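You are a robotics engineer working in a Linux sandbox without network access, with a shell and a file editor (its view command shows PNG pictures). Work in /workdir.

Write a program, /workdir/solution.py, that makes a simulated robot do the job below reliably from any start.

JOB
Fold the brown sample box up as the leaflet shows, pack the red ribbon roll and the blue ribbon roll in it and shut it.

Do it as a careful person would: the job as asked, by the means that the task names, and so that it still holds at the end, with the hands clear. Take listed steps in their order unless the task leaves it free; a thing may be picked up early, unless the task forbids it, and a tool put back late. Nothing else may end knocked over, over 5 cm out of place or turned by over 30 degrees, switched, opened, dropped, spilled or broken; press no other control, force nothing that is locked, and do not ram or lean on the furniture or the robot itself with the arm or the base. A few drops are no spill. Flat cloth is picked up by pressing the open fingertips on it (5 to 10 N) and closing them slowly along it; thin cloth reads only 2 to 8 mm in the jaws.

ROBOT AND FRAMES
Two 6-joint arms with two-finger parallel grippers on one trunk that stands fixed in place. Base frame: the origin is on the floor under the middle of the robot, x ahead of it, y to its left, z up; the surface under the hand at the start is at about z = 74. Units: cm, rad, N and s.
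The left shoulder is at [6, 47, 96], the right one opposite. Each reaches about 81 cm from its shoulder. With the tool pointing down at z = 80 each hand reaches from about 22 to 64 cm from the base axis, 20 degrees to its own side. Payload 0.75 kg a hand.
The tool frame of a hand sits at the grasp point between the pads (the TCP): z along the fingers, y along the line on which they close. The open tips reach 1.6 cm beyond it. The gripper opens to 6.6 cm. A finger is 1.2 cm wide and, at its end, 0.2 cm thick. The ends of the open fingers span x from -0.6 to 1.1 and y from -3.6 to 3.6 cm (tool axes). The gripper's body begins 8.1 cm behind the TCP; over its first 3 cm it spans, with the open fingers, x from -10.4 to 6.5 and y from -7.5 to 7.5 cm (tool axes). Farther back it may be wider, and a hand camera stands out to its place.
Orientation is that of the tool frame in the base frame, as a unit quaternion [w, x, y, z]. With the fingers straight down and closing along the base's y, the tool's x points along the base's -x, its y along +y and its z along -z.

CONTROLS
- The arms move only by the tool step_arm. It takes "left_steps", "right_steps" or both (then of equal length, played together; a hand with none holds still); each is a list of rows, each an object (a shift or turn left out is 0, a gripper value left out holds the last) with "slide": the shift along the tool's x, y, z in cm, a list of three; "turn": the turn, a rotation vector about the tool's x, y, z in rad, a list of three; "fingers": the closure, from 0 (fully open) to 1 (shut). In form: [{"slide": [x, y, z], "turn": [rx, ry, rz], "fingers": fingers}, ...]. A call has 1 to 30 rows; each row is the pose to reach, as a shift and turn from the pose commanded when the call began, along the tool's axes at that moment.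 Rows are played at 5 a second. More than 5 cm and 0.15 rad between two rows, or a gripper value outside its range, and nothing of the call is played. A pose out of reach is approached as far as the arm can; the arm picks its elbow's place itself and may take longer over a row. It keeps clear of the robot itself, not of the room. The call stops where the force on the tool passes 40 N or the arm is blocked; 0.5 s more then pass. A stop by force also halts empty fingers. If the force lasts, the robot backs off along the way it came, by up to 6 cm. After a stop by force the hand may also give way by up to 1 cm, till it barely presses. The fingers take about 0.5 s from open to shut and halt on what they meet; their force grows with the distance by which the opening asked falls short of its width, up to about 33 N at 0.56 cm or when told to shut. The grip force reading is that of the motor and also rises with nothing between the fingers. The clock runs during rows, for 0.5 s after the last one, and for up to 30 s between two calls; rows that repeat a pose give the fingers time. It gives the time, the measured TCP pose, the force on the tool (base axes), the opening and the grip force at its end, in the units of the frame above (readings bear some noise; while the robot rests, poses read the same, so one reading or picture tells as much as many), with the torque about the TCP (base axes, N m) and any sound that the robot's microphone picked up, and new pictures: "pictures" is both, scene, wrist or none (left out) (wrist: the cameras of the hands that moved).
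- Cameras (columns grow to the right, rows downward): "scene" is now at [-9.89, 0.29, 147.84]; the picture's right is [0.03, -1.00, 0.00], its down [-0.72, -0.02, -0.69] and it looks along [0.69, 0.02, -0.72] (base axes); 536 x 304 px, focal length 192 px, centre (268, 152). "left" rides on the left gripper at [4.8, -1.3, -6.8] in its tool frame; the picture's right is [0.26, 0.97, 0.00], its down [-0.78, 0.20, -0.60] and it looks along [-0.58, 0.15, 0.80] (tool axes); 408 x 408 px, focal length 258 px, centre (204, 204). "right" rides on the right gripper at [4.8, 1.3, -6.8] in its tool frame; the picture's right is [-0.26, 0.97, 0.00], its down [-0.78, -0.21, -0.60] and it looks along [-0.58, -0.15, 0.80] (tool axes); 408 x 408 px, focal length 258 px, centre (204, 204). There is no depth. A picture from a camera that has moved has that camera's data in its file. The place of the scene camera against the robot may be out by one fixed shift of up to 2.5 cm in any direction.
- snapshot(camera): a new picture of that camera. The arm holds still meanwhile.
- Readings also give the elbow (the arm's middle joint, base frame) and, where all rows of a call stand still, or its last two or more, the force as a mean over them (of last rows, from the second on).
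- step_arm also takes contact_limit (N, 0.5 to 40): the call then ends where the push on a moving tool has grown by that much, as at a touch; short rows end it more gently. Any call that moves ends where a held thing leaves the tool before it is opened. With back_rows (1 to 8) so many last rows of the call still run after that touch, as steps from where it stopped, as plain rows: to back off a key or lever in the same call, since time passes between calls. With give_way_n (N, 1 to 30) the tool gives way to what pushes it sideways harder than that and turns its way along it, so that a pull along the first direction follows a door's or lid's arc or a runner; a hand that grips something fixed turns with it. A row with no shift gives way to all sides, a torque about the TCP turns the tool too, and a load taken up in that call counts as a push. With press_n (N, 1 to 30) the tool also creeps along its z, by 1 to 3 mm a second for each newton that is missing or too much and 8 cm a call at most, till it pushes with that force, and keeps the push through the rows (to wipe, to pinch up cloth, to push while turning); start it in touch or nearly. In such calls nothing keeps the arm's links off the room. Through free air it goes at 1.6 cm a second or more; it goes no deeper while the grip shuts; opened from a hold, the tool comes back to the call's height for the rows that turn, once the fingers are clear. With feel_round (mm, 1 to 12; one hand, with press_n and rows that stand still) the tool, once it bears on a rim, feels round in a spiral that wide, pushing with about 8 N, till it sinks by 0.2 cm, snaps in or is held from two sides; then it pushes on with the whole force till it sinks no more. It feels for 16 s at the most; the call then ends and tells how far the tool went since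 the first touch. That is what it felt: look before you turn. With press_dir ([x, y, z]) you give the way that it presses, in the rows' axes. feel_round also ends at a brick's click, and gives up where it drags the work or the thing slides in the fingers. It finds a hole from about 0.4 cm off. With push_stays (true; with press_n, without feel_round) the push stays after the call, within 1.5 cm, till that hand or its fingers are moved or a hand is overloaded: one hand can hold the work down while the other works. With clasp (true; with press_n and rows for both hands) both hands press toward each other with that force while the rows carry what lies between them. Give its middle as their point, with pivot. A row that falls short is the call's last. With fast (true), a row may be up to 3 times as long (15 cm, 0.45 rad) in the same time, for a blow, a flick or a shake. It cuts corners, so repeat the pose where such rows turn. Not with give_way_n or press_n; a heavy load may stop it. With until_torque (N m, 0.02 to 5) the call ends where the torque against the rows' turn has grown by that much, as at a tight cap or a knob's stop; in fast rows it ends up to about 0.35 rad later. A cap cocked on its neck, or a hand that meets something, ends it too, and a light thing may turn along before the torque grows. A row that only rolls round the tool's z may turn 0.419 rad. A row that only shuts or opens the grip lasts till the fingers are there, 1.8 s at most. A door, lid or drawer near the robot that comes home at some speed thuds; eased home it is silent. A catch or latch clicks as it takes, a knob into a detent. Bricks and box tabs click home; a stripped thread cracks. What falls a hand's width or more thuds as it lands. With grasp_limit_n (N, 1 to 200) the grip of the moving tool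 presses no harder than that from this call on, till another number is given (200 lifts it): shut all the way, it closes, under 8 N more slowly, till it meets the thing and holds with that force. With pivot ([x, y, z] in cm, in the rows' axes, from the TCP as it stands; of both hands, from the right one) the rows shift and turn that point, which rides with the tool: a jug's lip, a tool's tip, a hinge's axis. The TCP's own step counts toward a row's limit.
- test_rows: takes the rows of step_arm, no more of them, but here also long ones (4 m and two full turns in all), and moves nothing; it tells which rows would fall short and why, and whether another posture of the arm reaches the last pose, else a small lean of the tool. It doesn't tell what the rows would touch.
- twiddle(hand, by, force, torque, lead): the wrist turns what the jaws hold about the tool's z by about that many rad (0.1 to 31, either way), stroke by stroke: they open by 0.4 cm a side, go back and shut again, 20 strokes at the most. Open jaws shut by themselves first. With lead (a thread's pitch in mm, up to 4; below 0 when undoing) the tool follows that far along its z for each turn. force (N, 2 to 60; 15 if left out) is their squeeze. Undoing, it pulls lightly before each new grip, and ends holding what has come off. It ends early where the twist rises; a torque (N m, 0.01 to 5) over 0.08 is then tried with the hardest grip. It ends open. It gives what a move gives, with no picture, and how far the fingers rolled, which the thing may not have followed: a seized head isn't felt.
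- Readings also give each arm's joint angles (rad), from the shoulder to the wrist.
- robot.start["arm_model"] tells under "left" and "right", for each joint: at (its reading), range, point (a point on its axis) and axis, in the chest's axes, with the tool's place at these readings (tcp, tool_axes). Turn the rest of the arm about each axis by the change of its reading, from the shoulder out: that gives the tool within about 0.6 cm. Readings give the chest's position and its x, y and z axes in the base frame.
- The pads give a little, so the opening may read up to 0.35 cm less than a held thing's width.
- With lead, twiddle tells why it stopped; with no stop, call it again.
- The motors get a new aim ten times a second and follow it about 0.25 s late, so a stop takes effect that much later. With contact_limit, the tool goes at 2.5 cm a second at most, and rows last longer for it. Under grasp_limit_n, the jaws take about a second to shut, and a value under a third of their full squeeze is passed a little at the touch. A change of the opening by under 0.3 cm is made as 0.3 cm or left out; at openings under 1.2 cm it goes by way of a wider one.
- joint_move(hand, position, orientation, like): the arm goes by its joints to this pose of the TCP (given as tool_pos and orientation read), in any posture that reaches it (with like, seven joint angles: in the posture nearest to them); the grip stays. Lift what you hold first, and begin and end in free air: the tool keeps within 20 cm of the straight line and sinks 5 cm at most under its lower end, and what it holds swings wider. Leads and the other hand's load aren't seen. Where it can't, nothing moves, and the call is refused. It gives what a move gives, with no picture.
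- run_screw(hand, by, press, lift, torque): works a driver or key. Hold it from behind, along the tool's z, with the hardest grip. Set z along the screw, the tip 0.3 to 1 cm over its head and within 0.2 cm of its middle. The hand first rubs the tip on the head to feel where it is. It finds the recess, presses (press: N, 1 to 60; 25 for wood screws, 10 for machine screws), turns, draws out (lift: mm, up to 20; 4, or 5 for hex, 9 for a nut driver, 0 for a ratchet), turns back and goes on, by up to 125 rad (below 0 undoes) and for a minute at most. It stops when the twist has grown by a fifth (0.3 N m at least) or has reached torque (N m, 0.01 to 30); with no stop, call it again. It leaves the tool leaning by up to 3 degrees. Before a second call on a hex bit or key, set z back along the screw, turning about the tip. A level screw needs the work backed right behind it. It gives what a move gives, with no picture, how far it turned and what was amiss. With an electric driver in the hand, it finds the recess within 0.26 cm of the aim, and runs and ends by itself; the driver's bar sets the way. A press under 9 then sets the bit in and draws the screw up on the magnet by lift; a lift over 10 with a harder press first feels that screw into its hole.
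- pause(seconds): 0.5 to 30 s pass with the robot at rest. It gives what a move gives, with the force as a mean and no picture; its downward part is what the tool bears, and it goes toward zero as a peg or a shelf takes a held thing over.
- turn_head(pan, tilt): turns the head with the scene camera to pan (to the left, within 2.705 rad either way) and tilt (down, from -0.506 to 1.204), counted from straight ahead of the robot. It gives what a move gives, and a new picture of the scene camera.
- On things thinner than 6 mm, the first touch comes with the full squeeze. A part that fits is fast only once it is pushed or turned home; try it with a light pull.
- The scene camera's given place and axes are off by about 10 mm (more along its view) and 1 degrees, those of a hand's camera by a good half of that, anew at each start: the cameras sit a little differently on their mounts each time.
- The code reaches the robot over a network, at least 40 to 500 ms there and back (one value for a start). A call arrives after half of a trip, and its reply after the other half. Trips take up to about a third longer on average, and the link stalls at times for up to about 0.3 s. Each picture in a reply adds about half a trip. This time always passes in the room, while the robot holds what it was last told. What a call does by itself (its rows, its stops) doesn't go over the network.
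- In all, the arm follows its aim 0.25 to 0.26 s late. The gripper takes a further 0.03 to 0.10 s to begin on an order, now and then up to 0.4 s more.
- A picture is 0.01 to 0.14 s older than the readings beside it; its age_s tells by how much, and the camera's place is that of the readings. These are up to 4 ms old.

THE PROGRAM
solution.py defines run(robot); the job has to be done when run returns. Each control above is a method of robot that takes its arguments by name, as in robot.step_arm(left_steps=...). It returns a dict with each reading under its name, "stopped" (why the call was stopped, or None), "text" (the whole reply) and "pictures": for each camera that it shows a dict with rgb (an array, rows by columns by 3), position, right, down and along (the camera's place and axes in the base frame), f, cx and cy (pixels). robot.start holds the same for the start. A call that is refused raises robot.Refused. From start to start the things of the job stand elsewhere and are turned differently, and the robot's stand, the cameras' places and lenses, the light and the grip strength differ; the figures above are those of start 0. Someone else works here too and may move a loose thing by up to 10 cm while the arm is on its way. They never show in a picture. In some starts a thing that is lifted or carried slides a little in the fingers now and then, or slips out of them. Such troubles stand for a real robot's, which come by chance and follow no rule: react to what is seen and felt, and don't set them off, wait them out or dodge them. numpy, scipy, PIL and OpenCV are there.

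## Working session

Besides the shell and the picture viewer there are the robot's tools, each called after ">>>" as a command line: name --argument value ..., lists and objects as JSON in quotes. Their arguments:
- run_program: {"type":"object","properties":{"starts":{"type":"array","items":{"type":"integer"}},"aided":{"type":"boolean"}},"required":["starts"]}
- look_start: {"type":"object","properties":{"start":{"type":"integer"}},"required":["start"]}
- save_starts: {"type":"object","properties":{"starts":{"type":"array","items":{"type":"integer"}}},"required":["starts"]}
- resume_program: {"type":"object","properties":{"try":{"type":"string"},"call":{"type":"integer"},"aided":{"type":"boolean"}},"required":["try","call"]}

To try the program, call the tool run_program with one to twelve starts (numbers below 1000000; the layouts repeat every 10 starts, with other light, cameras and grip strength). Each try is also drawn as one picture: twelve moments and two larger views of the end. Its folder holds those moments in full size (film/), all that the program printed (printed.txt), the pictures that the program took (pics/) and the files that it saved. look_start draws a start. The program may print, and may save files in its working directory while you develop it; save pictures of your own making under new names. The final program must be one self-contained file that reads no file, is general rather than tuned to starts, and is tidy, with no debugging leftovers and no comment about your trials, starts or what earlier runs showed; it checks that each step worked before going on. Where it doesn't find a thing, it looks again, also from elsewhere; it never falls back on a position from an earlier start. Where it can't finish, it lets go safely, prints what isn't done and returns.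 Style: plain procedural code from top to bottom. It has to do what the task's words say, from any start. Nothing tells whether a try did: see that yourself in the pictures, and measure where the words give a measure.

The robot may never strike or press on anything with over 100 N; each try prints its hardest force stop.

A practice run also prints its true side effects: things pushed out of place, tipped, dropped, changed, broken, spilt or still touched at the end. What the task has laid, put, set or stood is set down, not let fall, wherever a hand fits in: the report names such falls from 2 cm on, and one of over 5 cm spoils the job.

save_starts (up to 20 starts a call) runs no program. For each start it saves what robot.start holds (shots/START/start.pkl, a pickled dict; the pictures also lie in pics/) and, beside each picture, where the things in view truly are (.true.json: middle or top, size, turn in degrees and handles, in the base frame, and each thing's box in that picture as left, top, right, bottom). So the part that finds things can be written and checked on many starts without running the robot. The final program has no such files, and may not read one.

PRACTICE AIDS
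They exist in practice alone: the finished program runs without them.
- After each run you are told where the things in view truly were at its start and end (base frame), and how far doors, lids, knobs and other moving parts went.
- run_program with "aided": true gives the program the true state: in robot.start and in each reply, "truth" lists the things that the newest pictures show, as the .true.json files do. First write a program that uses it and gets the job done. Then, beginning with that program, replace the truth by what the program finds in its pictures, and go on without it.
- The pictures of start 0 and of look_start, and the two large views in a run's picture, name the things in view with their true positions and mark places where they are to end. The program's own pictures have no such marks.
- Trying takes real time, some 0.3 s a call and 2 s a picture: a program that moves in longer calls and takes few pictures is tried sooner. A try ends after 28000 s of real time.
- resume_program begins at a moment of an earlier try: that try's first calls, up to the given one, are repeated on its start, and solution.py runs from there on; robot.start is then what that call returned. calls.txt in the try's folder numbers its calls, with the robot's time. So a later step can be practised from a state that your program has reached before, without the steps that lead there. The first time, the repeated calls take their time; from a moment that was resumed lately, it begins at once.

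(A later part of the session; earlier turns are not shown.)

```bash
cd /workdir; cat look.py
```

```text
# ---------------------------------------------------------------- looking

GAZE = unit(vec(-.13, 0, 1))            # the part of a hand's picture that its fingers leave clear
LOOKOUT = {'left': vec(33, 31, 97), 'right': vec(33, -36, 99)}
TILT = .88                              # of the head
PLACE_SPREAD = vec(1, 1, .1)


def travel(h, tip, R):
    """A move through free air, by way of a higher place if the work or the other hand is in between."""
    other = OTHER[h]
    obstacles = np.vstack([work_balls(), arm_balls(other, joints(other) + S.arm[other].offset, gap(other))])
    start, first, last = tips(h), joints(h) + S.arm[h].offset, solve(h, tip, R)
    if last is None:
        raise Upset

    def clearance(qs):
        path = np.vstack([np.linspace(a, b, 9)[1:] for a, b in zip(qs, qs[1:])])[:-1]
        return min(min(ball_gap(b, obstacles), (b[:, 2] - b[:, 3]).min() - TABLE, room_gap(b))
                   for b in (arm_balls(h, q, gap(h)) for q in path))

    routes = [[]]
    for rise in (5, 10, 16):
        for back in (0, 8):
            shift = vec(0, -back * MIRROR[h], rise)
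            routes += [[(start[0] + shift, start[1])], [(tip + shift, R)], [(start[0] + shift, start[1]), (tip + shift, R)]]
    best, choice = -np.inf, []
    for route in routes:
        qs = [solve(h, *pose) for pose in route]
        if all(ease(h, q) > 0 for q in qs):
            room = clearance([first, *qs, last])
            if room > best + .3:
                best, choice = room, route
            if best > 2.5:
                break
    for pose in choice + [(tip, R)]:
        goto(h, *pose)


def gazing(target, tip, right):
    """The hand's orientation that shows the target from this place."""
    return frame(target - tip, right) @ frame(GAZE, vec(0, 1, 0)).T


def park(h):
    """Out of the way, with open fingers and the box in view."""
    tip = LOOKOUT[h]
    R = gazing(at(0, 3 + 4 * MIRROR[h], 2), tip, vec(MIRROR[h], 0, 0))
    if np.linalg.norm(tips(h)[0] - tip) > 3 or np.linalg.norm(rotvec(tips(h)[1].T @ R)) > .15:
        travel(h, tip, R)
    if gap(h) < FULL_GAP - .3:
        nudge(h, gaps=FULL_GAP, hold=1)


def calibration_poses(h, count):
    """Views of the blank in postures as unlike each other as can be."""
    obstacles, poses, postures = work_balls(), [], []
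    for target in (at(0, -9), at(0, 6), at(0, 23)):
        for side in (-50, 0, 50):
            for lean, R in leanings(h, target, (0, 20, 40, 55), side=side):
                for distance in (16, 24):
                    pose = target - distance * R @ GAZE, R
                    if pose[0][0] > DECK[0] + 6 and pose[0][2] > TABLE + 11 and comfort(h, [pose], FULL_GAP, obstacles) > 2.5:
                        poses.append(pose)
                        postures.append(solve(h, *pose) * (2, 2, 2, 1, 1.5, .7))
                        break
    postures = np.array(postures)
    chosen = [np.linalg.norm(postures - postures.mean(0), axis=1).argmin()]
    while len(chosen) < count:
        chosen.append(np.linalg.norm(postures[:, None] - postures[chosen], axis=2).min(1).argmax())
    return [poses[k] for k in sorted(chosen, key=lambda k: postures[k][5])]


def accept(state):
    S.place, S.angles = vec(*state[:2], state[2] % (2 * np.pi)), dict(zip(HINGES, state[3:]))


def block_of(centre):
    """Points on the two rims of a roll that lies there."""
    ring = [ROLL_WIDTH / 2 * vec(np.cos(a), np.sin(a), 0) for a in np.arange(0, 6.28, .2)]
    return np.array([vec(*centre, TABLE + z) + p for z in (0, ROLL_HEIGHT) for p in ring])


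def hull_middle(points):
    m = cv2.moments(cv2.convexHull(points.astype(np.float32)))
    return vec(m['m10'], m['m01']) / (m['m00'] + 1e-9), m['m00']


def find_roll(view, colour):
    """Where the picture shows that roll, and its size there against that of a roll lying flat."""
    red, green, blue = np.log(view.rgb).transpose(2, 0, 1)
    tint = red - np.maximum(green, blue) - (green - blue).clip(0) if colour == 'red' else blue - np.maximum(red, green)
    mask = (tint > (.27 if colour == 'red' else .14)) & (view.rgb.max(2) > .2)
    count, labels = cv2.connectedComponents(cv2.morphologyEx(mask.astype(np.uint8), cv2.MORPH_CLOSE, np.ones((3, 3))))
    best = None
    for k in np.flatnonzero(np.bincount(labels.ravel())[1:] > 15) + 1:
        blob = np.argwhere(labels == k)[:, None, ::-1] + [(-.4, 0), (.4, 0), (0, -.4), (0, .4)]
        middle, area = hull_middle(blob.reshape(-1, 2))
        centre = seen = ground(view, middle, ROLL_HEIGHT / 2)[:2]
        for _ in range(2):
            model, model_area = hull_middle(project(view, block_of(centre)))
            centre = centre + seen - ground(view, model, ROLL_HEIGHT / 2)[:2]
        size = area / (model_area + 1e-9)
        if 18 < centre[0] < 80 and abs(centre[1]) < 65 and .3 < size < 1.6:
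            if best is None or abs(size - 1) < abs(best[1] - 1):
                best = centre, size
    return best


def chart_table(views):
    """Map how far each spot is from the table's edge, and from things that are no part of the job."""
    x, y = np.mgrid[:CHART[0], :CHART[1]]
    spots = np.dstack([x, y - CHART[1] // 2, np.full(CHART, TABLE)])
    top, drop, busy = np.zeros((3, *CHART), np.uint8)

    def disc(size):
        return cv2.getStructuringElement(cv2.MORPH_ELLIPSE, (size, size))

    for view in views:
        view.eye = eye(view)
        uv, job = project(view, spots), silhouette(view, stacked_frames(box_state()))
        for centre in S.rolls.values():
            cv2.fillConvexPoly(job, cv2.convexHull(project(view, block_of(centre)).astype(np.int32)), 1)
        seen = sample(1 - cv2.dilate(view.hidden.astype(np.float32), disc(7)), uv) > .9
        light = sample(view.rgb[..., 1], uv)
        top |= seen & (light > .5)
        drop |= seen & (light < .4)
        marked = sample(view.edges[..., 0] + view.edges[..., 2], uv) > .06 ** 2
        busy[seen] = (marked & (sample(cv2.dilate(job, disc(9)), uv) == 0))[seen]
    parts = cv2.connectedComponents(cv2.morphologyEx(top, cv2.MORPH_OPEN, disc(5)))[1]
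    table = np.zeros(CHART, np.uint8)
    cv2.fillConvexPoly(table, cv2.convexHull(cv2.findNonZero(np.uint8(parts == mapped(parts, at(0, 0))))), 1)
    S.footing = cv2.distanceTransform(table, cv2.DIST_L2, 5) - cv2.distanceTransform(1 - table, cv2.DIST_L2, 5)
    count, parts, sizes, _ = cv2.connectedComponentsWithStats(
        cv2.morphologyEx(busy & (S.footing > 4), cv2.MORPH_CLOSE, disc(5)))
    free = np.ones(CHART, np.uint8)
    for k in np.flatnonzero(sizes[1:, cv2.CC_STAT_AREA] > 40) + 1:
        cv2.fillConvexPoly(free, cv2.convexHull(cv2.findNonZero(np.uint8(parts == k))), 0)
    S.elbow_room = cv2.distanceTransform(free, cv2.DIST_L2, 5)


def fits(views, state):
    """Whether the pictures show card, and hardly any table, within the box's outline."""
    card = empty = 0
    for view in views:
        inside = view.card[silhouette(view, stacked_frames(state)) > 0]
        card, empty = card + (inside > 0).sum() / view.scale ** 2, empty + (inside < 0).sum() / view.scale ** 2
    return card > 90 * len(views) and empty < .13 * card


def box_moved():
    view, state = picture('scene'), box_state()
    best, shift = align(view, state)
    here = (view.card * silhouette(view, stacked_frames(state))).sum()
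    return np.linalg.norm(shift) > .9 * view.scale and best - here > 20 * view.scale ** 2


def track(views, expected):
    """Fit the box to the pictures, starting from where it was and what should have happened to it."""
    before = box_state()
    hoped = np.r_[S.place, [expected.get(name, S.angles[name]) for name in HINGES]]
    loose = [k for k, name in enumerate(HINGES, 3) if name in S.loose]
    toll = np.where(before == hoped, .12, .04)[3:]

    def merit(state):
        return agreement(views, state) - toll @ np.minimum(np.abs(state - before), np.abs(state - hoped) + 2)[3:]

    def placed(state):
        return refine(views, state, np.r_[PLACE_SPREAD, 0 * state[3:]], (.9, .5))[0]

    def scan(state, keys, step):
        trials = [state]
        for k in keys:
            low = -40 if 'ear' in HINGES[k - 3] else -8 * (state[k] > 8)
            angles = np.arange(low, 126, step)
            if len(keys) > 1:
                angles = angles[angles < max(before[k], hoped[k]) + 35]
            trials = [np.r_[trial[:k], angle, trial[k + 1:]] for trial in trials for angle in angles]
        return max([state] + trials, key=merit)

    seeds = [hoped, before] + [search(views[0], seed, range(-12, 13, 4)) for seed in (hoped, before)]
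    state = max((placed(seed) for seed in seeds), key=merit)
    for k in loose:
        parent = PANELS[HINGES[k - 3]].parent
        if hoped[k] != before[k] and parent in expected:
            state = scan(state, (HINGES.index(parent) + 3, k), 9)
    for _ in range(2):
        first = state
        for k in loose:
            state = scan(state, (k,), 6)
        spread = np.r_[PLACE_SPREAD, [6. * (k in loose) for k in range(3, len(state))]]
        state = refine(views, state, spread, (.7, .45, .3))[0]
        if np.abs(state - first)[3:].max() < 10:
            break
    return state


def gather():
    """Pictures from the head, and from each hand that is free to withdraw."""
    free = [h for h in HANDS if h not in S.busy]
    for h in sorted(free, key=lambda h: -np.linalg.norm(tips(h)[0] - LOOKOUT[h])):
        park(h)
    call('pause', seconds=.5)
    return [picture(camera) for camera in ('scene', *free)]


def note_rolls(views):
    for colour in COLOURS:
        found = [f for f in (find_roll(view, colour) for view in views) if f]
        S.rolls.pop(colour, None)
        if found:
            S.rolls[colour] = min(found, key=lambda f: abs(f[1] - 1))[0]


def glances():
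    """Pictures from the head turned this way and that; it ends turned as before."""
    for pan, tilt in ((.6, TILT), (-.6, TILT), (0, TILT - .3), (0, TILT + .25)):
        view = digest('scene', call('turn_head', pan=pan, tilt=tilt)['pictures']['scene'])
        call('turn_head', pan=0, tilt=TILT)
        yield view


def look():
    """Bring up to date where the box and the rolls are, and how far each crease is folded."""
    expected, S.expected, elsewhere = S.expected, {}, glances()
    S.loose |= set(expected)
    for attempt in range(5):
        try:
            views = gather()
        except Upset:
            withdraw()
            continue
        state = track(views, expected)
        if fits(views, state):
            accept(state)
            note_rolls(views)
            return
        withdraw()
        S.place = search(next(elsewhere) if attempt else views[0], box_state(), range(0, 360, 10))[:3]
    raise GiveUp('the box is not to be seen')


def seek_roll(colour):
    elsewhere = glances()
    while colour not in S.rolls:
        view = next(elsewhere, None)
        if view is None:
            raise GiveUp('the %s roll is not to be seen' % colour)
        found = find_roll(view, colour)
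        if found:
            S.rolls[colour] = found[0]


def calibrate():
    """Find the errors of the cameras and the joints from many views of the flat blank. False if it moved meanwhile."""
    views, known = [], (S.errors, S.known)
    for h in HANDS:
        for pose in calibration_poses(h, 7):
            travel(h, *pose)
            call('pause', seconds=.5)
            views.append(picture(h))
        park(h)
        if box_moved():
            return False
    views += gather()
    state = box_state()
    shifts = [align(view, state)[1] for view in views]
    state, miss = refine(views, state, np.r_[3 * PLACE_SPREAD, 0 * state[3:]], (1.5, 1.2, .8, .5, .4), True, shifts)
    if miss > .6:
        S.errors, S.known = known
        return False
    for h in HANDS:
        S.arm[h].offset = S.errors[CAMERAS[h]][6:]
        take_stock(h)
    accept(state)
    return True


def survey():
    """Find the blank, the rolls, the table's edges and the leaflet, and calibrate."""
    first = digest('scene', call('turn_head', pan=0, tilt=TILT)['pictures']['scene'])
    accept(search(first, box_state(), range(0, 360, 10)))
    elsewhere = glances()
    for _ in range(4):
        views = gather()
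        state = search(views[0], box_state(), range(0, 360, 10))
        state = refine(views[:1], state, np.r_[2 * PLACE_SPREAD, 0 * state[3:]], (2, 1, .5))[0]
        if not fits(views[:1], state):
            accept(search(next(elsewhere), state, range(0, 360, 10)))
            continue
        accept(state)
        note_rolls(views[:1])
        chart_table([first, views[0]])
        if calibrate():
            views = gather()
            note_rolls(views)
            chart_table([first, views[0]])
            return
    raise GiveUp('the flat box is not to be seen')
```

```bash
cd /workdir; cat steps.py
```

```text
# ---------------------------------------------------------------- placing the work within reach

AMPLE = 1.5         # more margin than this is no better
EASY = .7           # a plan with this score needs no better place


def arrive(h, tip, R):
    """Go to where a piece of work begins, and make sure that the box is still there."""
    if OTHER[h] not in S.busy:
        park(OTHER[h])
    travel(h, tip, R)
    if not S.busy and box_moved():
        raise Upset


def approach(h, tip, R, opening, stop=1.):
    """From above down to just over that pose."""
    arrive(h, tip + 9 * UP, R)
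    follow(h, [(tip + stop * UP, R)], 1.5, gaps=opening)


def leanings(h, point, leans, turns=(0, 90, 180, 270), side=0):
    """Orientations that point down, and by these angles away from the shoulder."""
    away = about(UP, side) @ unit((point - S.arm[h].shoulder) * (1, 1, 0))
    for lean in leans:
        for turn in turns:
            yield lean, about(np.cross(away, UP), lean) @ frame(-UP, about(UP, turn) @ away)


def option(margin, drawback=0., **details):
    """One way to do a piece of work. It scores its least margin, less a share for what speaks against it."""
    margin = min(margin, AMPLE)
    return SimpleNamespace(margin=margin, score=margin - drawback * max(margin, 0) / AMPLE, **details)


def best_of(options):
    return max(options, key=lambda c: c.score, default=option(-9))


def depend(plan, part):
    """A plan is no better than this part of it."""
    plan.margin, plan.score = min(plan.margin, part.margin), min(plan.score, part.score)
    return part


def feasible(plan):
    if plan.margin < 0:
        raise Upset
    return plan


def haul(h, shift, press):
    """Drag the pinned card along."""
    goal = tips(h)[0] + shift
    for _ in range(4):
        left = (goal - tips(h)[0]) * (1, 1, 0)
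        far = np.linalg.norm(left)
        if far < .8:
            break
        slide(h, left * (1 + .5 / far), press, int(far / .9) + 2, hold=1)


def drag(shift):
    obstacles, choices = work_balls(), []
    for h in HANDS:
        for y in (0, -3, 3):
            point = at(0, y, CARD)
            for lean, R in leanings(h, point, (0, 15, 30)):
                margin = min(comfort(h, [(point, R)], 0, obstacles),
                             comfort(h, [(point + shift, R)], 0, obstacles + (*shift, 0)))
                choices.append(option(margin, (lean + abs(y)) / 60, h=h, pose=(point, R)))
    plan = feasible(best_of(choices))
    approach(plan.h, *plan.pose, 0)
    bear_down(plan.h, 8)
    before = tips(plan.h)[0]
    haul(plan.h, shift, 8)
    S.place[:2] += (tips(plan.h)[0] - before)[:2]
    lift(plan.h, 9)


def footprint(place):
    """Points all round the box, if it stood there."""
    R, p = stacked_frames(np.r_[place, box_state()[3:]])
    return np.einsum('nij,nj->ni', R[RIM_PANEL], RIM_POINT) + p[RIM_PANEL]


def places_between(start, goal, count=5):
    turn = (goal[2] - start[2] + np.pi) % (2 * np.pi) - np.pi
    return np.linspace(start, (goal[0], goal[1], start[2] + turn), count)


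def room_at(place, rolls):
    """The box's least margin there to the table's edge, the leaflet and these rolls."""
    rim = footprint(place)
    margins = [mapped(S.footing, rim[RIM_PANEL == 0]).min() - 1, mapped(S.elbow_room, rim).min() - 2.5]
    return min(margins + [np.linalg.norm(rim[:, :2] - roll, axis=1).min() - 4.5 for roll in rolls])


def has_room(start, goal, rolls):
    least = min(room_at(start, rolls), 0)
    return all(room_at(place, rolls) >= least for place in places_between(start, goal)[1:])


def work_place():
    """Where both arms work best, with the lid to the robot's right, as far as the table allows."""
    places = [vec(x, y, np.radians(turn)) for x in (38, 40, 42, 44) for y in range(-16, 5, 2) for turn in (180, 170, 160)]
    return min(places, key=lambda p: abs(p[0] - 40) / 4 + abs(p[1]) / 6 + 5 * (np.pi - p[2]) + 3 * max(1 - room_at(p, []), 0))


def standing_sides():
    return [side for side in SIDES if S.angles[SIDES[side] + ' side'] > 60]


def plan_carry(sides, goal=None):
    """Take a standing side between the fingers and slide the box along by it."""
    obstacles, choices = work_balls(), []
    places = [S.place] if goal is None else places_between(S.place, goal, 4)
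    for side in sides:
        for h in HANDS:
            for y in (-3, 3):
                for lean in (-30, -15, 0, 15, 30):
                    for flip in (1, -1):
                        tip, R = vec(7.8 * side, y, 2.3), about((1, 0, 0), lean) @ frame(-UP, vec(flip, 0, 0))
                        poses = [(vec(p[0], p[1], TABLE) + rz(p[2]) @ tip, rz(p[2]) @ R) for p in places]
                        margin = min(comfort(h, poses[:1], 5, obstacles), comfort(h, poses, 5, obstacles[-1:]))
                        choices.append(option(margin, (lean / 60) ** 2, h=h, poses=poses, goal=places[-1]))
    return best_of(choices)


def take_side(plan):
    h, (tip, R) = feasible(plan).h, plan.poses[-1]
    approach(h, *plan.poses[0], 5.4, stop=0)
    nudge(h, gaps=0, hold=5, grasp_limit_n=20)
    follow(h, plan.poses, .8, 3, hold=1)
    nudge(h, gaps=4, hold=2)
    S.place = plan.goal.copy()
    follow(h, [(tip + 9 * UP, R)], 1.5)


def carry(goal):
    """To the goal, or as far towards it as one hand reaches."""
    for part in places_between(S.place, goal, 4)[:0:-1]:
        plan = plan_carry(standing_sides(), part)
        if plan.score > .3:
            break
    take_side(plan)


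def arrange(planner, *arguments):
    """A plan for the next piece of work; the box is moved first if it lies awkwardly."""
    plan = planner(*arguments)
    if plan.score >= EASY:
        return plan
    place, best, goal = S.place.copy(), plan.score + .25, None
    middle, turns = (work_place(), (0, -.17, .17)) if standing_sides() else (place, (0,))
    steps = [vec(x, y, turn) for x in range(-12, 13, 3) for y in range(-12, 13, 3) for turn in turns]
    for far, step in sorted(((np.linalg.norm(step * (1, 1, 20)), step) for step in steps), key=lambda s: s[0])[:100]:
        if goal is not None and best > EASY + .2 - far / 20:
            break
        if has_room(place, middle + step, S.rolls.values()):
            S.place = middle + step
            score = planner(*arguments).score - far / 40
            if score > best:
                best, goal = score, S.place
    S.place = place
    if goal is not None:
        if standing_sides() and plan_carry(standing_sides(), goal).score > .3:
            carry(goal)
        else:
            drag((goal - place) * (1, 1, 0))
        look()
        plan = planner(*arguments)
    return feasible(plan)


def erect(side):
    """A side that has sagged outward is gripped upright; the crease's friction keeps it there."""
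    take_side(arrange(plan_carry, [side]))


# ---------------------------------------------------------------- raising a panel with one hand
# One fingertip pins the card inside the crease, the other takes the panel's edge, and the hand
# rolls about the first. Card springs back by a good third, so it takes several strokes.

PIN = 23            # N
SQUEEZE = 17        # N
ROLL = 36           # degrees
BEND_ROLL = 34


def astride(pin, R, out, axis, roll, opening):
    """The hand's pose with one fingertip on the pin point."""
    turn = about(axis, roll)
    return pin + turn @ out * opening / 2, turn @ R


def plan_pinch(name, inside, span, path, shoves):
    """A hand that goes through these rolls and openings, pinning the card so far inside the crease."""
    crease, out, axis = crease_of('wall top' if name == 'inner wall' else name)
    footing = mapped(S.footing, crease + (span - inside) * out)[0] / 2
    obstacles, choices = work_balls([name]), []
    for h in HANDS:
        for lean in range(-30, 31, 10):
            for along in (0,) if name == 'inner wall' else (-2, 0, 2):
                for flip in (1, -1):
                    R = about(out, lean) @ frame(-UP, flip * out)
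                    pin = crease + along * axis - inside * out + CARD / 2 * UP
                    poses = [astride(pin, R, out, axis, *state) for state in path]
                    shoved = [(tip - shove * out, turned) for (tip, turned), shove in zip(poses, shoves)]
                    margin = min(comfort(h, poses, 4, obstacles), comfort(h, shoved, 4, obstacles[-1:]), footing)
                    choices.append(option(margin, (lean / 32) ** 2 + abs(along) / 20, h=h, R=R, pin=pin))
    plan = best_of(choices)
    vars(plan).update(out=out, axis=axis, inside=inside, span=span)
    return plan


def plan_stroke(name):
    width, angle = PANELS[name].width, S.angles[name]
    if name == 'inner wall':
        width, angle = width + .6, angle + S.angles['wall top']
    flat = angle < 7
    reach = width * np.cos(np.radians(angle)) + CARD / 2 * np.sin(np.radians(angle)) + (.55 if flat else .7)
    inside = min(FULL_GAP - reach, 1.5)
    span = inside + reach
    plan = plan_pinch(name, inside, span, ((-5, span), (ROLL / 2, span - 1), (ROLL + 2, 3)), (-.5, 2, 3))
    plan.width, plan.flat = width, flat
    return plan


def bend_path(name, furthest, inside):
    """Rolls and openings that bend a standing panel on: first the outer pad takes its edge, then the fingertip its face."""
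    first, radius, path = min(S.angles[name], 90), inside * np.sin(np.radians(BEND_ROLL)), []
    for angle in np.linspace(first, furthest, int((furthest - first) / 4) + 2):
        a, t = np.radians((angle, np.interp(angle, (first, 90 + BEND_ROLL), (2, BEND_ROLL))))
        if angle < 90 + BEND_ROLL:
            opening = inside * np.cos(t) + PANELS[name].width * np.cos(a - t) + CARD / 2
        else:
            across = inside + radius * np.cos(a) + CARD / 2 * np.sin(a)
            rise = radius * np.sin(a) - CARD / 2 * (1 + np.cos(a))
            t, opening = np.arctan2(rise, across), np.hypot(rise, across)
        path.append((np.degrees(t), min(opening - .15, FULL_GAP)))
    return path


def plan_bend(name, furthest):
    reach = PANELS[name].width * max(np.cos(np.radians(S.angles[name])), 0) + CARD / 2 + .6
    inside = min(FULL_GAP - reach, 4.3)
    return plan_pinch(name, inside, FULL_GAP, [(1, FULL_GAP), *bend_path(name, furthest, inside)[::-5][::-1]], ())


def finger(plan, side, pose):
    """The outer (+1) or the inner (-1) fingertip."""
    return pose[0] + side * pose[1] @ plan.R.T @ plan.out * gap(plan.h) / 2


def rolled(plan, pose):
    return np.degrees(np.arcsin((pose[1] @ plan.R.T @ plan.out)[2] / np.cross(plan.axis, plan.out)[2]))


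def trace(plan, path, press, hold=0, **options):
    """Keep the pinning fingertip still through these rolls and openings."""
    aim = S.arm[plan.h].pose
    pin, lead = finger(plan, -1, aim), rolled(plan, aim) - rolled(plan, tips(plan.h))
    poses = [astride(pin, plan.R, plan.out, plan.axis, roll + lead, opening) for roll, opening in path]
    nudge(plan.h, poses, press, [opening for _, opening in path], hold, **options)


def stroke(name):
    plan = arrange(plan_stroke, name)
    h, out, axis, arm = plan.h, plan.out, plan.axis, S.arm[plan.h]
    approach(h, *astride(plan.pin, plan.R, out, axis, -5 if plan.flat else 1, plan.span), plan.span)
    S.expected = {name: np.interp(S.angles[name], (0, 20, 29), (18, 30, 73))}
    bear_down(h, PIN)
    if plan.flat:
        first = S.now[h + '_moment'] @ axis
        for _ in range(10):
            nudge(h, swing(h, finger(plan, 1, arm.pose), axis, .6, 1), PIN, hold=1)
            if S.now[h + '_moment'] @ axis < first - .04 * PIN:
                break
    landed = finger(plan, -1, tips(h))
    slide(h, -(.4 if plan.flat else 1.4) * out, PIN, gaps=.62 * plan.inside, hold=3, grasp_limit_n=SQUEEZE)
    start = finger(plan, -1, tips(h))
    for _ in range(7):
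        slide(h, -.8 * out, PIN, 3, hold=1)
        if (start - finger(plan, -1, tips(h))) @ out > .3:
            break
    for _ in range(5):
        step = min(13, ROLL - rolled(plan, tips(h)))
        if step < 2 or plan.flat and gap(h) < plan.width - 1.5:
            break
        nudge(h, drifting(swing(h, finger(plan, -1, arm.pose), axis, step, 1.5 if plan.flat else 2.5), -.045 * step * out), PIN)
    nudge(h, press=PIN, hold=10)
    slide(h, 1.5 * out, 7, hold=1)
    trace(plan, np.linspace((rolled(plan, tips(h)), gap(h)), (3, plan.span), 17)[1:], 7)
    haul(h, out * ((landed - finger(plan, -1, tips(h))) @ out), 7)
    lift(h, 9)


def bend(name, furthest):
    plan = arrange(plan_bend, name, furthest)
    h = plan.h
    approach(h, *astride(plan.pin, plan.R, plan.out, plan.axis, 1, plan.span), plan.span)
    ears = {ear: -5. for ear in HINGES if PANELS[ear].parent == name and abs(S.angles[ear]) < 30}
    S.expected = {name: .64 * (furthest - 22), **ears}
    bear_down(h, 15)
    path = bend_path(name, furthest, plan.inside + (plan.pin - finger(plan, -1, tips(h))) @ plan.out)
    trace(plan, path, PIN, 8, grasp_limit_n=25)
    trace(plan, path[::-2] + [(2, plan.span)], 8)
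    lift(h, 9)
```

```bash
cd /workdir; cat front.py lid.py
```

```text
# ---------------------------------------------------------------- work with one hand holding the floor down

FRONT = 'front wall', 'wall top', 'inner wall'
ENDS = {1: 'back', -1: 'front'}


def finger_points(sides):
    """The edges of the fingers on these sides (+1, -1) of the tool's y, from the middle of the pad's end."""
    return np.array([(x, y * (.21 + .43 * d), -d) for d in np.arange(0, 6.1, .5)
                     for x in (-.49 - .36 * d, .49 + .22 * d) for y in (0, *sides)])


def girth(R, normal, along, extent, sides=(1, -1)):
    """How far the fingers stand out from their tip towards a panel that reaches so far along them."""
    points = finger_points(sides) @ R.T
    return (points[points @ along <= extent] @ normal).max()


def spot(name, angles, x, y, z=CARD / 2):
    """A point of a panel, given on the flat blank, and the panel's axes, with these creases changed."""
    R, p = panel_frames(S.place, {**S.angles, **dict(angles)})[name]
    return p + R @ vec(x, y, z), R


def plan_hold(h, end):
    """Shut fingers on the floor, leaning away from the end of the box that is worked on."""
    point, obstacles, choices = at(0, -4.5 * end, CARD), work_balls(), []
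    for side in range(-60, 61, 20):
        for lean, R in leanings(h, point, (20, 32), range(0, 360, 30), side):
            margin = comfort(h, [(point, R)], 0, obstacles)
            if margin > 0:
                balls = arm_balls(h, solve(h, point, R), 0)
                into = ((balls[:, :3] - at(0, 0)) @ way(0, end) + balls[:, 3]).max()
                choices.append(option(min(margin, 1), max(into + 3, 0) / 8 + lean / 400, h=h, pose=(point, R), balls=balls))
    return best_of(choices)


def plan_end(end):
    """The hold that leaves the other hand most room for all that is to be done at that end."""
    choices = []
    for h in HANDS:
        hold = plan_hold(h, end)
        hold.score, jobs = hold.margin, [(plan_ear, side, end) for side in SIDES if S.angles[ear_name(side, end)] < 60]
        for planner, *arguments in jobs + [(plan_break,), (plan_front,)] * (end < 0):
            if hold.margin > -1:
                depend(hold, planner(hold, *arguments))
        choices.append(hold)
    return best_of(choices)


def held(planner, *arguments):
    """Have one hand hold the floor down as this planner has it, unless it does so already."""
    if S.hold is None or S.hold.kind != (planner, arguments):
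        if S.hold:
            let_up()
            look()
        hold = arrange(planner, *arguments)
        approach(hold.h, *hold.pose, 0)
        bear_down(hold.h, PIN)
        nudge(hold.h, press=PIN, hold=2, push_stays=True)
        hold.kind, S.hold, S.busy = (planner, arguments), hold, {hold.h}
        look()
        if S.hold is None:
            raise Upset
    return S.hold


def let_up():
    if S.hold:
        h, S.hold = S.hold.h, None
        home = unit((S.arm[h].shoulder - tips(h)[0]) * (1, 1, 0))
        slide(h, -.05 * (PIN - 6) * home, 6, 3, hold=1)
        lift(h, 9)
        S.busy = set()


def push_along(plan, back):
    """Come down at the first pose, go through the others, ease off to one of them and rise."""
    h = feasible(plan).h
    approach(h, *plan.poses[0], plan.gaps[0], stop=0)
    for k in range(1, len(plan.poses)):
        if strive(h, *plan.poses[k], plan.gaps[k], 3 if k == len(plan.poses) - 1 else 1, 2) > 1.8:
            break
    for k in range(k - 1, back - 1 if k > back else -1, -1):
        follow(h, [plan.poses[k]], .8, gaps=plan.gaps[k])
    follow(h, [(plan.poses[k][0] + 9 * UP, plan.poses[k][1])], 1.5)


# ---------------------------------------------------------------- the ears

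def ear_name(side, end):
    return '%s %s ear' % (SIDES[side], ENDS[end])


def plan_ear(hold, side, end):
    """One pad pushes the ear round, low down: pushed high up, the side would tip in and ground it."""
    name = ear_name(side, end)
    h, obstacles, choices = OTHER[hold.h], work_balls(), []
    angles = np.linspace(S.angles[name], 156 if end > 0 else 168, 9)
    spots = [spot(name, {name: angle}, 8.9 * side, 12.2 * end) for angle in angles]
    for lean in (15, 25, 35):
        for first, last in ((14, -22), (14, -8), (6, -22), (6, -8), (0, -15)):
            for flip in (1, -1):
                poses, gaps, high = [], [], 0
                for k, (point, panel) in enumerate(spots):
                    tilt = np.interp(angles[k], (30, 130), (first, last))
                    R = about(way(-end, 0), lean) @ about(way(0, side), tilt) @ frame(-UP, way(side * flip, 0))
                    normal, along = panel[:, 2], side * panel[:, 0]
                    off = girth(R, normal, along, 3.5, [flip])
                    high = max(high, (off - girth(R, normal, along, .8, [flip])) * (1 if angles[k] < 60 else .4))
                    opening = np.interp(angles[k], (75, 115), (3, 0))
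                    finger = point - normal * (off + CARD / 2 + 1.2 * (k == 0))
                    finger[2] = max(finger[2], TABLE + 1.1)
                    poses.append((finger - flip * R[:, 1] * opening / 2, R))
                    gaps.append(opening)
                choices.append(option(comfort(h, poses[::2], 2, obstacles, hold.balls), high + lean / 400,
                                      h=h, poses=poses, gaps=gaps, back=np.abs(angles - 72).argmin()))
    return best_of(choices)


def fold_ear(side, end):
    plan = plan_ear(held(plan_end, end), side, end)
    S.expected = {ear_name(side, end): 82}
    push_along(plan, plan.back)


# ---------------------------------------------------------------- the front wall

# Front wall, wall top and inner wall as they go over, with the hand's lean and opening.
ROLL_OVER = [(80, 0, 52, -45, 6), (90, 5, 60, -42, 6.5), (90, 15, 80, -36, 6.5), (90, 35, 90, -28, 5.6),
             (90, 55, 95, -18, 4), (90, 70, 98, -8, 2.2), (90, 85, 95, 0, 1.2)]


def plan_break(hold):
    """Take the inner wall by its faces and lift the front wall by it."""
    h, obstacles, choices = OTHER[hold.h], work_balls(FRONT), []
    first = S.angles['front wall']
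    states = [(first, 0, max(40 - first, S.angles['inner wall'])), (max(first, 20), 0, 36), (max(first, 42), 0, 22),
              (65, 0, 10), (86, 0, -4), (48, 0, 38)]
    spots = [spot('inner wall', zip(FRONT, state), 0, -16.3) for state in states]
    for tilt in range(-20, 31, 10):
        for flip in (1, -1):
            poses = [(point, about(way(0, 1), tilt) @ frame(R[:, 1], flip * R[:, 2])) for point, R in spots]
            choices.append(option(comfort(h, poses, 3, obstacles, hold.balls), (tilt / 60) ** 2, h=h, poses=poses))
    return best_of(choices)


def raise_front():
    plan = feasible(plan_break(held(plan_end, -1)))
    h, (tip, R) = plan.h, plan.poses[0]
    arrive(h, tip - 8 * R[:, 2] + 2 * UP, R)
    S.expected = {'front wall': 42, 'inner wall': 24}
    follow(h, [(tip - 4 * R[:, 2], R), (tip, R)], 1.2, gaps=4.5)
    nudge(h, gaps=0, hold=4, grasp_limit_n=200)
    for pose in plan.poses[1:-1]:
        strive(h, *pose, 0, 2, 2.5)
    tip, R = plan.poses[-1]
    follow(h, [(tip, R)], 1)
    nudge(h, gaps=4, hold=2)
    follow(h, [(tip - 4 * R[:, 2], R), (tip - 8 * R[:, 2] + 2 * UP, R)], 1.5)


def plan_seat(h, other):
    """Shut fingers laid across the top of the front wall from inside the box."""
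    obstacles, choices = work_balls(FRONT), []
    for x in (-4, -2.5, 2.5, 4):
        for swing_by in (-30, -15, 0, 15, 30):
            for lean in (62, 67):
                for turn in (0, 180):
                    R = about(UP, swing_by) @ about(way(-1, 0), lean) @ frame(-UP, about(UP, turn) @ way(0, 1))
                    under = finger_points((1, -1)) @ R.T
                    under = under[np.abs(under @ way(0, 1) - 1.5) < .5]
                    tip = at(x, -7.6, 5.6) - 1.5 * way(0, 1) - under[:, 2].min() * UP
                    margin = comfort(h, [(tip, R), (tip + 4 * UP, R)], 0, obstacles, other)
                    choices.append(option(margin, abs(swing_by) / 100 + abs(lean - 67) / 30, h=h, pose=(tip, R)))
    return best_of(choices)


def plan_front(hold):
    """One finger pushes the inner wall up, over and down; the other comes down outside the front wall."""
    h, now = OTHER[hold.h], vec(*(S.angles[name] for name in FRONT), -45, 0)
    path = [np.r_[np.maximum(state[:3], np.minimum(now[:3], (0, 55, 70))), state[3:]] for state in ROLL_OVER]
    path = [now, now, (now + path[0]) / 2] + path
    points = [spot('inner wall', zip(FRONT, state), 0, -16.4 if k < 3 else -16.9, -2.5 if k == 0 else -.2)[0]
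              for k, state in enumerate(path)]
    obstacles, choices = work_balls(FRONT), []
    inward, axis = way(0, 1), way(-1, 0)
    for flip in (1, -1):
        rolls, seats = [], []
        for tilt in range(-20, 31, 10):
            R = about(inward, tilt) @ frame(-UP, flip * inward)
            poses = [astride(point, R, -inward, axis, *state[3:]) for point, state in zip(points, path)]
            rolls.append(option(comfort(h, poses, 2, obstacles, hold.balls), (tilt / 90) ** 2,
                                h=h, poses=poses, gaps=[state[4] for state in path]))
        for x, tilt in ((3, 28), (3, 18), (-3, -12), (-3, -22)):
            pose = at(x, -7.75, 2.3), about(inward, tilt) @ frame(-UP, flip * inward)
            clasp = option(comfort(h, [pose], 1.5, obstacles, hold.balls))
            if clasp.margin > 0:
                seats.append(plan_seat(hold.h, arm_balls(h, solve(h, *pose), 1.5)))
                seats[-1].clasp = pose
                depend(seats[-1], clasp)
        plan = best_of(rolls)
        plan.seat = depend(plan, best_of(seats))
        choices.append(plan)
    return best_of(choices)


def press_ridge(h, tip, R):
    strive(h, tip + .9 * UP, R, 0, 2, 1.5)
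    for force in (5, 12, 19, 26, 26):
        slide(h, (tip - tips(h)[0]) * (1.3, 1.3, 0) + .25 * way(0, 1) * (force > 5), force, 3, hold=2 + 3 * (force == 5))


def ease_off(h):
    slide(h, -.5 * way(0, 1), 5, 3, hold=2)
    lift(h, 1.2)


def roll_over():
    """Roll the inner wall over. Its top is creased with the jaws loose, then the tabs are pressed into their slots."""
    plan = feasible(plan_front(held(plan_end, -1)))
    jaws, h, (tip, R), clasp = plan.h, plan.seat.h, plan.seat.pose, plan.seat.clasp
    approach(jaws, *plan.poses[0], 0, stop=0)
    S.expected, S.clicks = dict(zip(FRONT, (90, 88, 92))), 0
    for pose, opening in zip(plan.poses[1:], plan.gaps[1:]):
        strive(jaws, *pose, opening, 2, 2, grasp_limit_n=200)
    follow(jaws, [clasp], 1, 4, 1.7)
    strive(jaws, *clasp, 1.7, 3, 2)
    let_up()
    goto(h, tip + 6 * UP, R)
    press_ridge(h, tip, R)
    for _ in range(3):
        ease_off(h)
        nudge(jaws, gaps=0, hold=4, grasp_limit_n=200)
        nudge(jaws, gaps=0, hold=3, grasp_limit_n=5)
        ridge = tip + way(0, 1) * ((tips(jaws)[0] - at(0, -7.8)) @ way(0, 1))
        press_ridge(h, ridge, R)
        if S.clicks >= 2:
            break
    nudge(jaws, gaps=3, hold=2)
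    slide(h, (ridge - tips(h)[0]) * (1.3, 1.3, 0) + .25 * way(0, 1), 26, 3, hold=6)
    ease_off(h)
    follow(h, [(ridge + 7 * UP, R)])
    follow(jaws, [(clasp[0] - 9 * clasp[1][:, 2], clasp[1])], 1.5)


# ---------------------------------------------------------------- back wall and lid

LID = 'back wall', 'lid', 'lid flap', 'left lid wing', 'right lid wing'
AJAR = 62           # the lid's crease while the flap is pushed in
EASED = 25          # the flap is bent back so far, so that it springs against the inner wall and holds the lid shut


def plan_tray_hold(h):
    """Shut fingers on the floor of the finished tray, leaning out over its front wall."""
    obstacles, choices = work_balls(), []
    for point in (at(0, y, CARD) for y in (1.5, 3)):
        for lean in (15, 22, 29, 36):
            for swing_by in (-50, -25, 0, 25, 50):
                for turn in (0, 90, 180, 270):
                    R = about(UP, swing_by) @ about(way(1, 0), lean) @ frame(-UP, about(UP, turn) @ way(0, 1))
                    margin = comfort(h, [(point, R)], 0, obstacles)
                    if margin > 0:
                        balls = arm_balls(h, solve(h, point, R), 0)
                        margin = min(margin, 1, 2 * ball_gap(balls[balls[:, 3] > 1.2], obstacles))
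                        ahead, above = (balls[:, :3] - at(0, 8.15)) @ way(0, -1), balls[:, 2] - TABLE - 5
                        far = np.hypot(ahead, above)
                        slope = np.degrees(np.arctan2(above, ahead) + np.arcsin(np.minimum(balls[:, 3] / far, 1)))
                        free = 164 - slope[far < 18 + balls[:, 3]].max()
                        choices.append(option(margin, h=h, pose=(point, R), balls=balls))
                        choices[-1].score += min(free, 130) / 20
    return best_of(choices)


def plan_lift(hold):
    """Take the flap by its faces and lead it up till the back wall stands, then halfway back."""
    h, obstacles, choices = OTHER[hold.h], work_balls(LID), []
    now = [S.angles[name] for name in LID[:3]]
    spots = [spot('lid flap', zip(LID, state), 0, 30.3) for state in [*np.linspace(now, (72, 0, EASED), 7), (30, 10, 52)]]
    for x in (-2, 0, 2):
        for tilt in (-30, -15, 0, 15, 30):
            for flip in (1, -1):
                poses = [(point + way(x, 0), about(R[:, 2], tilt) @ frame(-R[:, 1], flip * R[:, 2])) for point, R in spots]
                margin = comfort(h, poses, 2, obstacles, hold.balls)
                choices.append(option(margin, (tilt / 60) ** 2 + abs(x) / 10, h=h, poses=poses))
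    return best_of(choices)


def plan_close(h, other, now, count=8):
    """One open finger pushes the lid over and slides down it, till the other stands behind the back wall."""
    obstacles, choices, fingers = work_balls(LID), [], []
    upright = vec(90, min(now[1] + 14, AJAR - 6))
    for state in [now - (4, 6), *np.linspace(now, upright, 5)[1:], *np.linspace(upright, (90, AJAR), 4)[1:]][:count]:
        if sum(state) < 80:
            fingers.append(spot('lid', zip(LID, state), 0, 28.3, -.2)[0] - 2.5 * way(0, .2, 1))
        else:
            fingers.append(spot('lid', zip(LID, state), 0, 13.05 + np.interp(sum(state), (95, 150), (12.7, 6.1)), -.15)[0])
    gaps = [np.clip((finger[2] - TABLE - 1.5) / .57, 0, FULL_GAP) for finger in fingers]
    for tilt in (-30, -15, 0, 15, 30):
        for flip in (1, -1):
            R = about(way(0, 1), tilt) @ about(way(-1, 0), 35) @ frame(-UP, way(0, flip))
            poses = [(finger + flip * R[:, 1] * opening / 2, R) for finger, opening in zip(fingers, gaps)]
            choices.append(option(comfort(h, poses, FULL_GAP, obstacles, other), (tilt / 60) ** 2, h=h, poses=poses, gaps=gaps))
    return best_of(choices)


def plan_backstop(h):
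    """Open fingers that stand against the front wall."""
    obstacles, choices = work_balls(LID), []
    for lean in (32, 40, 48):
        for flip in (1, -1):
            R = about(way(1, 0), lean) @ frame(-UP, way(flip, 0))
            pose = at(0, -8.35, 4.3) - .49 * R[:, 0] * np.sign(R[2, 0]), R
            choices.append(option(comfort(h, [pose], 5, obstacles), abs(lean - 40) / 40 + .3 * (R[2, 0] < 0), h=h, pose=pose))
    return best_of(choices)


def tuck_pose(R, lid, flap, opening, shift=0.):
    """The lower fingertip on the flap, the upper one over the lid."""
    point = spot('lid flap', zip(LID, (88, lid, flap)), 0, 31.3, -.05)[0]
    return astride(point + way(0, shift), R, way(0, 1), way(1, 0), 45, opening)


def press_pose(R, height, pitch, opening, shift=0.):
    """The upper fingertip on the lid."""
    return astride(at(0, shift - 4.4, height), R, way(0, -1), way(1, 0), pitch, opening)


def plan_tuck(h, other):
    obstacles, choices = work_balls(LID), []
    for tilt in (-30, -15, 0, 15, 30):
        for flip in (1, -1):
            R = about(way(0, 1), tilt) @ frame(-UP, way(0, flip))
            poses = [tuck_pose(R, AJAR, 30, 5), tuck_pose(R, AJAR, 104, 4), tuck_pose(R, 82, 104, 3.2),
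                     press_pose(R, 7.5, 22, 5.5), press_pose(R, 5, 22, 5.5)]
            choices.append(option(comfort(h, poses, 4, obstacles, other), (tilt / 50) ** 2, R=R))
    return best_of(choices)


def plan_shut(h, now):
    """This hand works at the front of the box, the other behind it."""
    stop = plan_backstop(h)
    if stop.margin > -1:
        stop.close = depend(stop, plan_close(OTHER[h], arm_balls(h, solve(h, *stop.pose), 5), now))
    if stop.margin > -1:
        rear = arm_balls(OTHER[h], solve(OTHER[h], *stop.close.poses[-1]), FULL_GAP)
        stop.tuck = depend(stop, plan_tuck(h, rear))
    return stop


def plan_lid():
    """A hold for raising the back wall, at a place where the lid can later be shut too."""
    choices = []
    for h in HANDS:
        hold = plan_tray_hold(h)
        hold.score = hold.margin
        if hold.margin > 0:
            for part in (plan_lift(hold), plan_close(OTHER[h], hold.balls, vec(20, 15), 5), plan_shut(h, vec(40, 17))):
                depend(hold, part)
        choices.append(hold)
    return best_of(choices)


def lift_lid():
    plan = feasible(plan_lift(held(plan_lid)))
    h, (tip, R) = plan.h, plan.poses[0]
    arrive(h, tip - 9 * R[:, 2], R)
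    S.expected = {'back wall': 18, 'lid': 15, 'lid flap': 48}
    follow(h, [(tip - 4 * R[:, 2], R), (tip, R)], 1.5, gaps=4.5)
    nudge(h, gaps=0, hold=4, grasp_limit_n=200)
    for pose in plan.poses[1:-1]:
        strive(h, *pose, 0, 1, 1.5)
    tip, R = plan.poses[-1]
    follow(h, [(tip, R)], 1.5)
    nudge(h, gaps=FULL_GAP, hold=2)
    follow(h, [(tip - 7 * R[:, 2], R)], 1.5)


def push_lid(plan):
    h, (tip, R) = plan.h, plan.poses[0]
    arrive(h, tip + way(0, 5, 8), R)
    follow(h, [(tip + way(0, 3), R), (tip, R)], 1.5, gaps=plan.gaps[0])
    for pose, opening in zip(plan.poses[1:], plan.gaps[1:]):
        strive(h, *pose, opening, 1, 1.5)


def lid_state():
    return vec(S.angles['back wall'], S.angles['lid'])


def raise_back_wall():
    hold = held(plan_lid)
    plan = feasible(plan_close(OTHER[hold.h], hold.balls, lid_state(), 5))
    S.expected = {'back wall': 45, 'lid': 19}
    push_lid(plan)
    tip, R = tips(plan.h)
    follow(plan.h, [(tip + way(0, 5, 2), R), (tip + way(0, 14, 1), R)], 1.5)


def shut_lid():
    """One hand closes the lid most of the way and backs the box. The other pushes the flap in with one finger
    while its second finger brings the lid down."""
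    plan = feasible(best_of([plan_shut(h, lid_state()) for h in HANDS]))
    h, rear, (tip, R) = plan.h, plan.close.h, plan.pose
    arrive(h, tip + way(0, -3, 9), R)
    follow(h, [(tip + way(0, -2), R), (tip, R)], 1.5, gaps=5)
    S.busy, S.expected = {h}, {'back wall': 89, 'lid': 93, 'lid flap': 87}
    push_lid(plan.close)
    strive(rear, *plan.close.poses[-1], FULL_GAP, 2, 1.5)
    follow(h, [(tip + way(0, -3), R), (tip + way(0, -7, 4), R)], 1.5)
    R = plan.tuck.R

    def slack():
        """How far the finger behind the back wall has let the box go back."""
        point, turned = tips(rear)
        return (point - at(0, 8.3)) @ way(0, 1) + abs(turned[:, 1] @ way(0, 1)) * gap(rear) / 2

    tip, turned = tuck_pose(R, AJAR, 30, 5)
    goto(h, tip - 4 * turned[:, 2], turned)
    for flap, opening in ((30, 5), (60, 5), (80, 4.8), (94, 4.4)):
        strive(h, *tuck_pose(R, AJAR, flap, opening, slack()), opening, 2, 2)
    for further in (0, .35, .7, 1.05):
        strive(h, *tuck_pose(R, AJAR + 4, 103, 3.6, slack() + further), 3.6, 3, 2)
        strive(h, *tuck_pose(R, 74, 103, 3.2, slack() + further), 3.2, 2, 2)
        low = tuck_pose(R, 81, 103, 3.2, slack() + further)
        strive(h, *low, 3.2, 3, 2)
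        if tips(h)[0][2] < low[0][2] + .6:
            break
    else:
        raise Upset
    shift = slack()
    for height, pitch, opening in ((7.6, 34, 3.2), (7.2, 22, 3.2), (7.2, 22, 5.5), (6.2, 22, 5.5), (5.1, 22, 5.5)):
        strive(h, *press_pose(R, height, pitch, opening, shift), opening, 2, 2)
    tip, R = tips(rear)
    follow(rear, [(tip + way(0, 2, 3), R), (tip + way(0, 6, 9), R)], 1)
    tip, R = tips(h)
    follow(h, [(tip + way(0, -1, 3), R), (tip + way(0, -4, 9), R)], 1)
    S.busy = set()
    call('pause', seconds=8)
```

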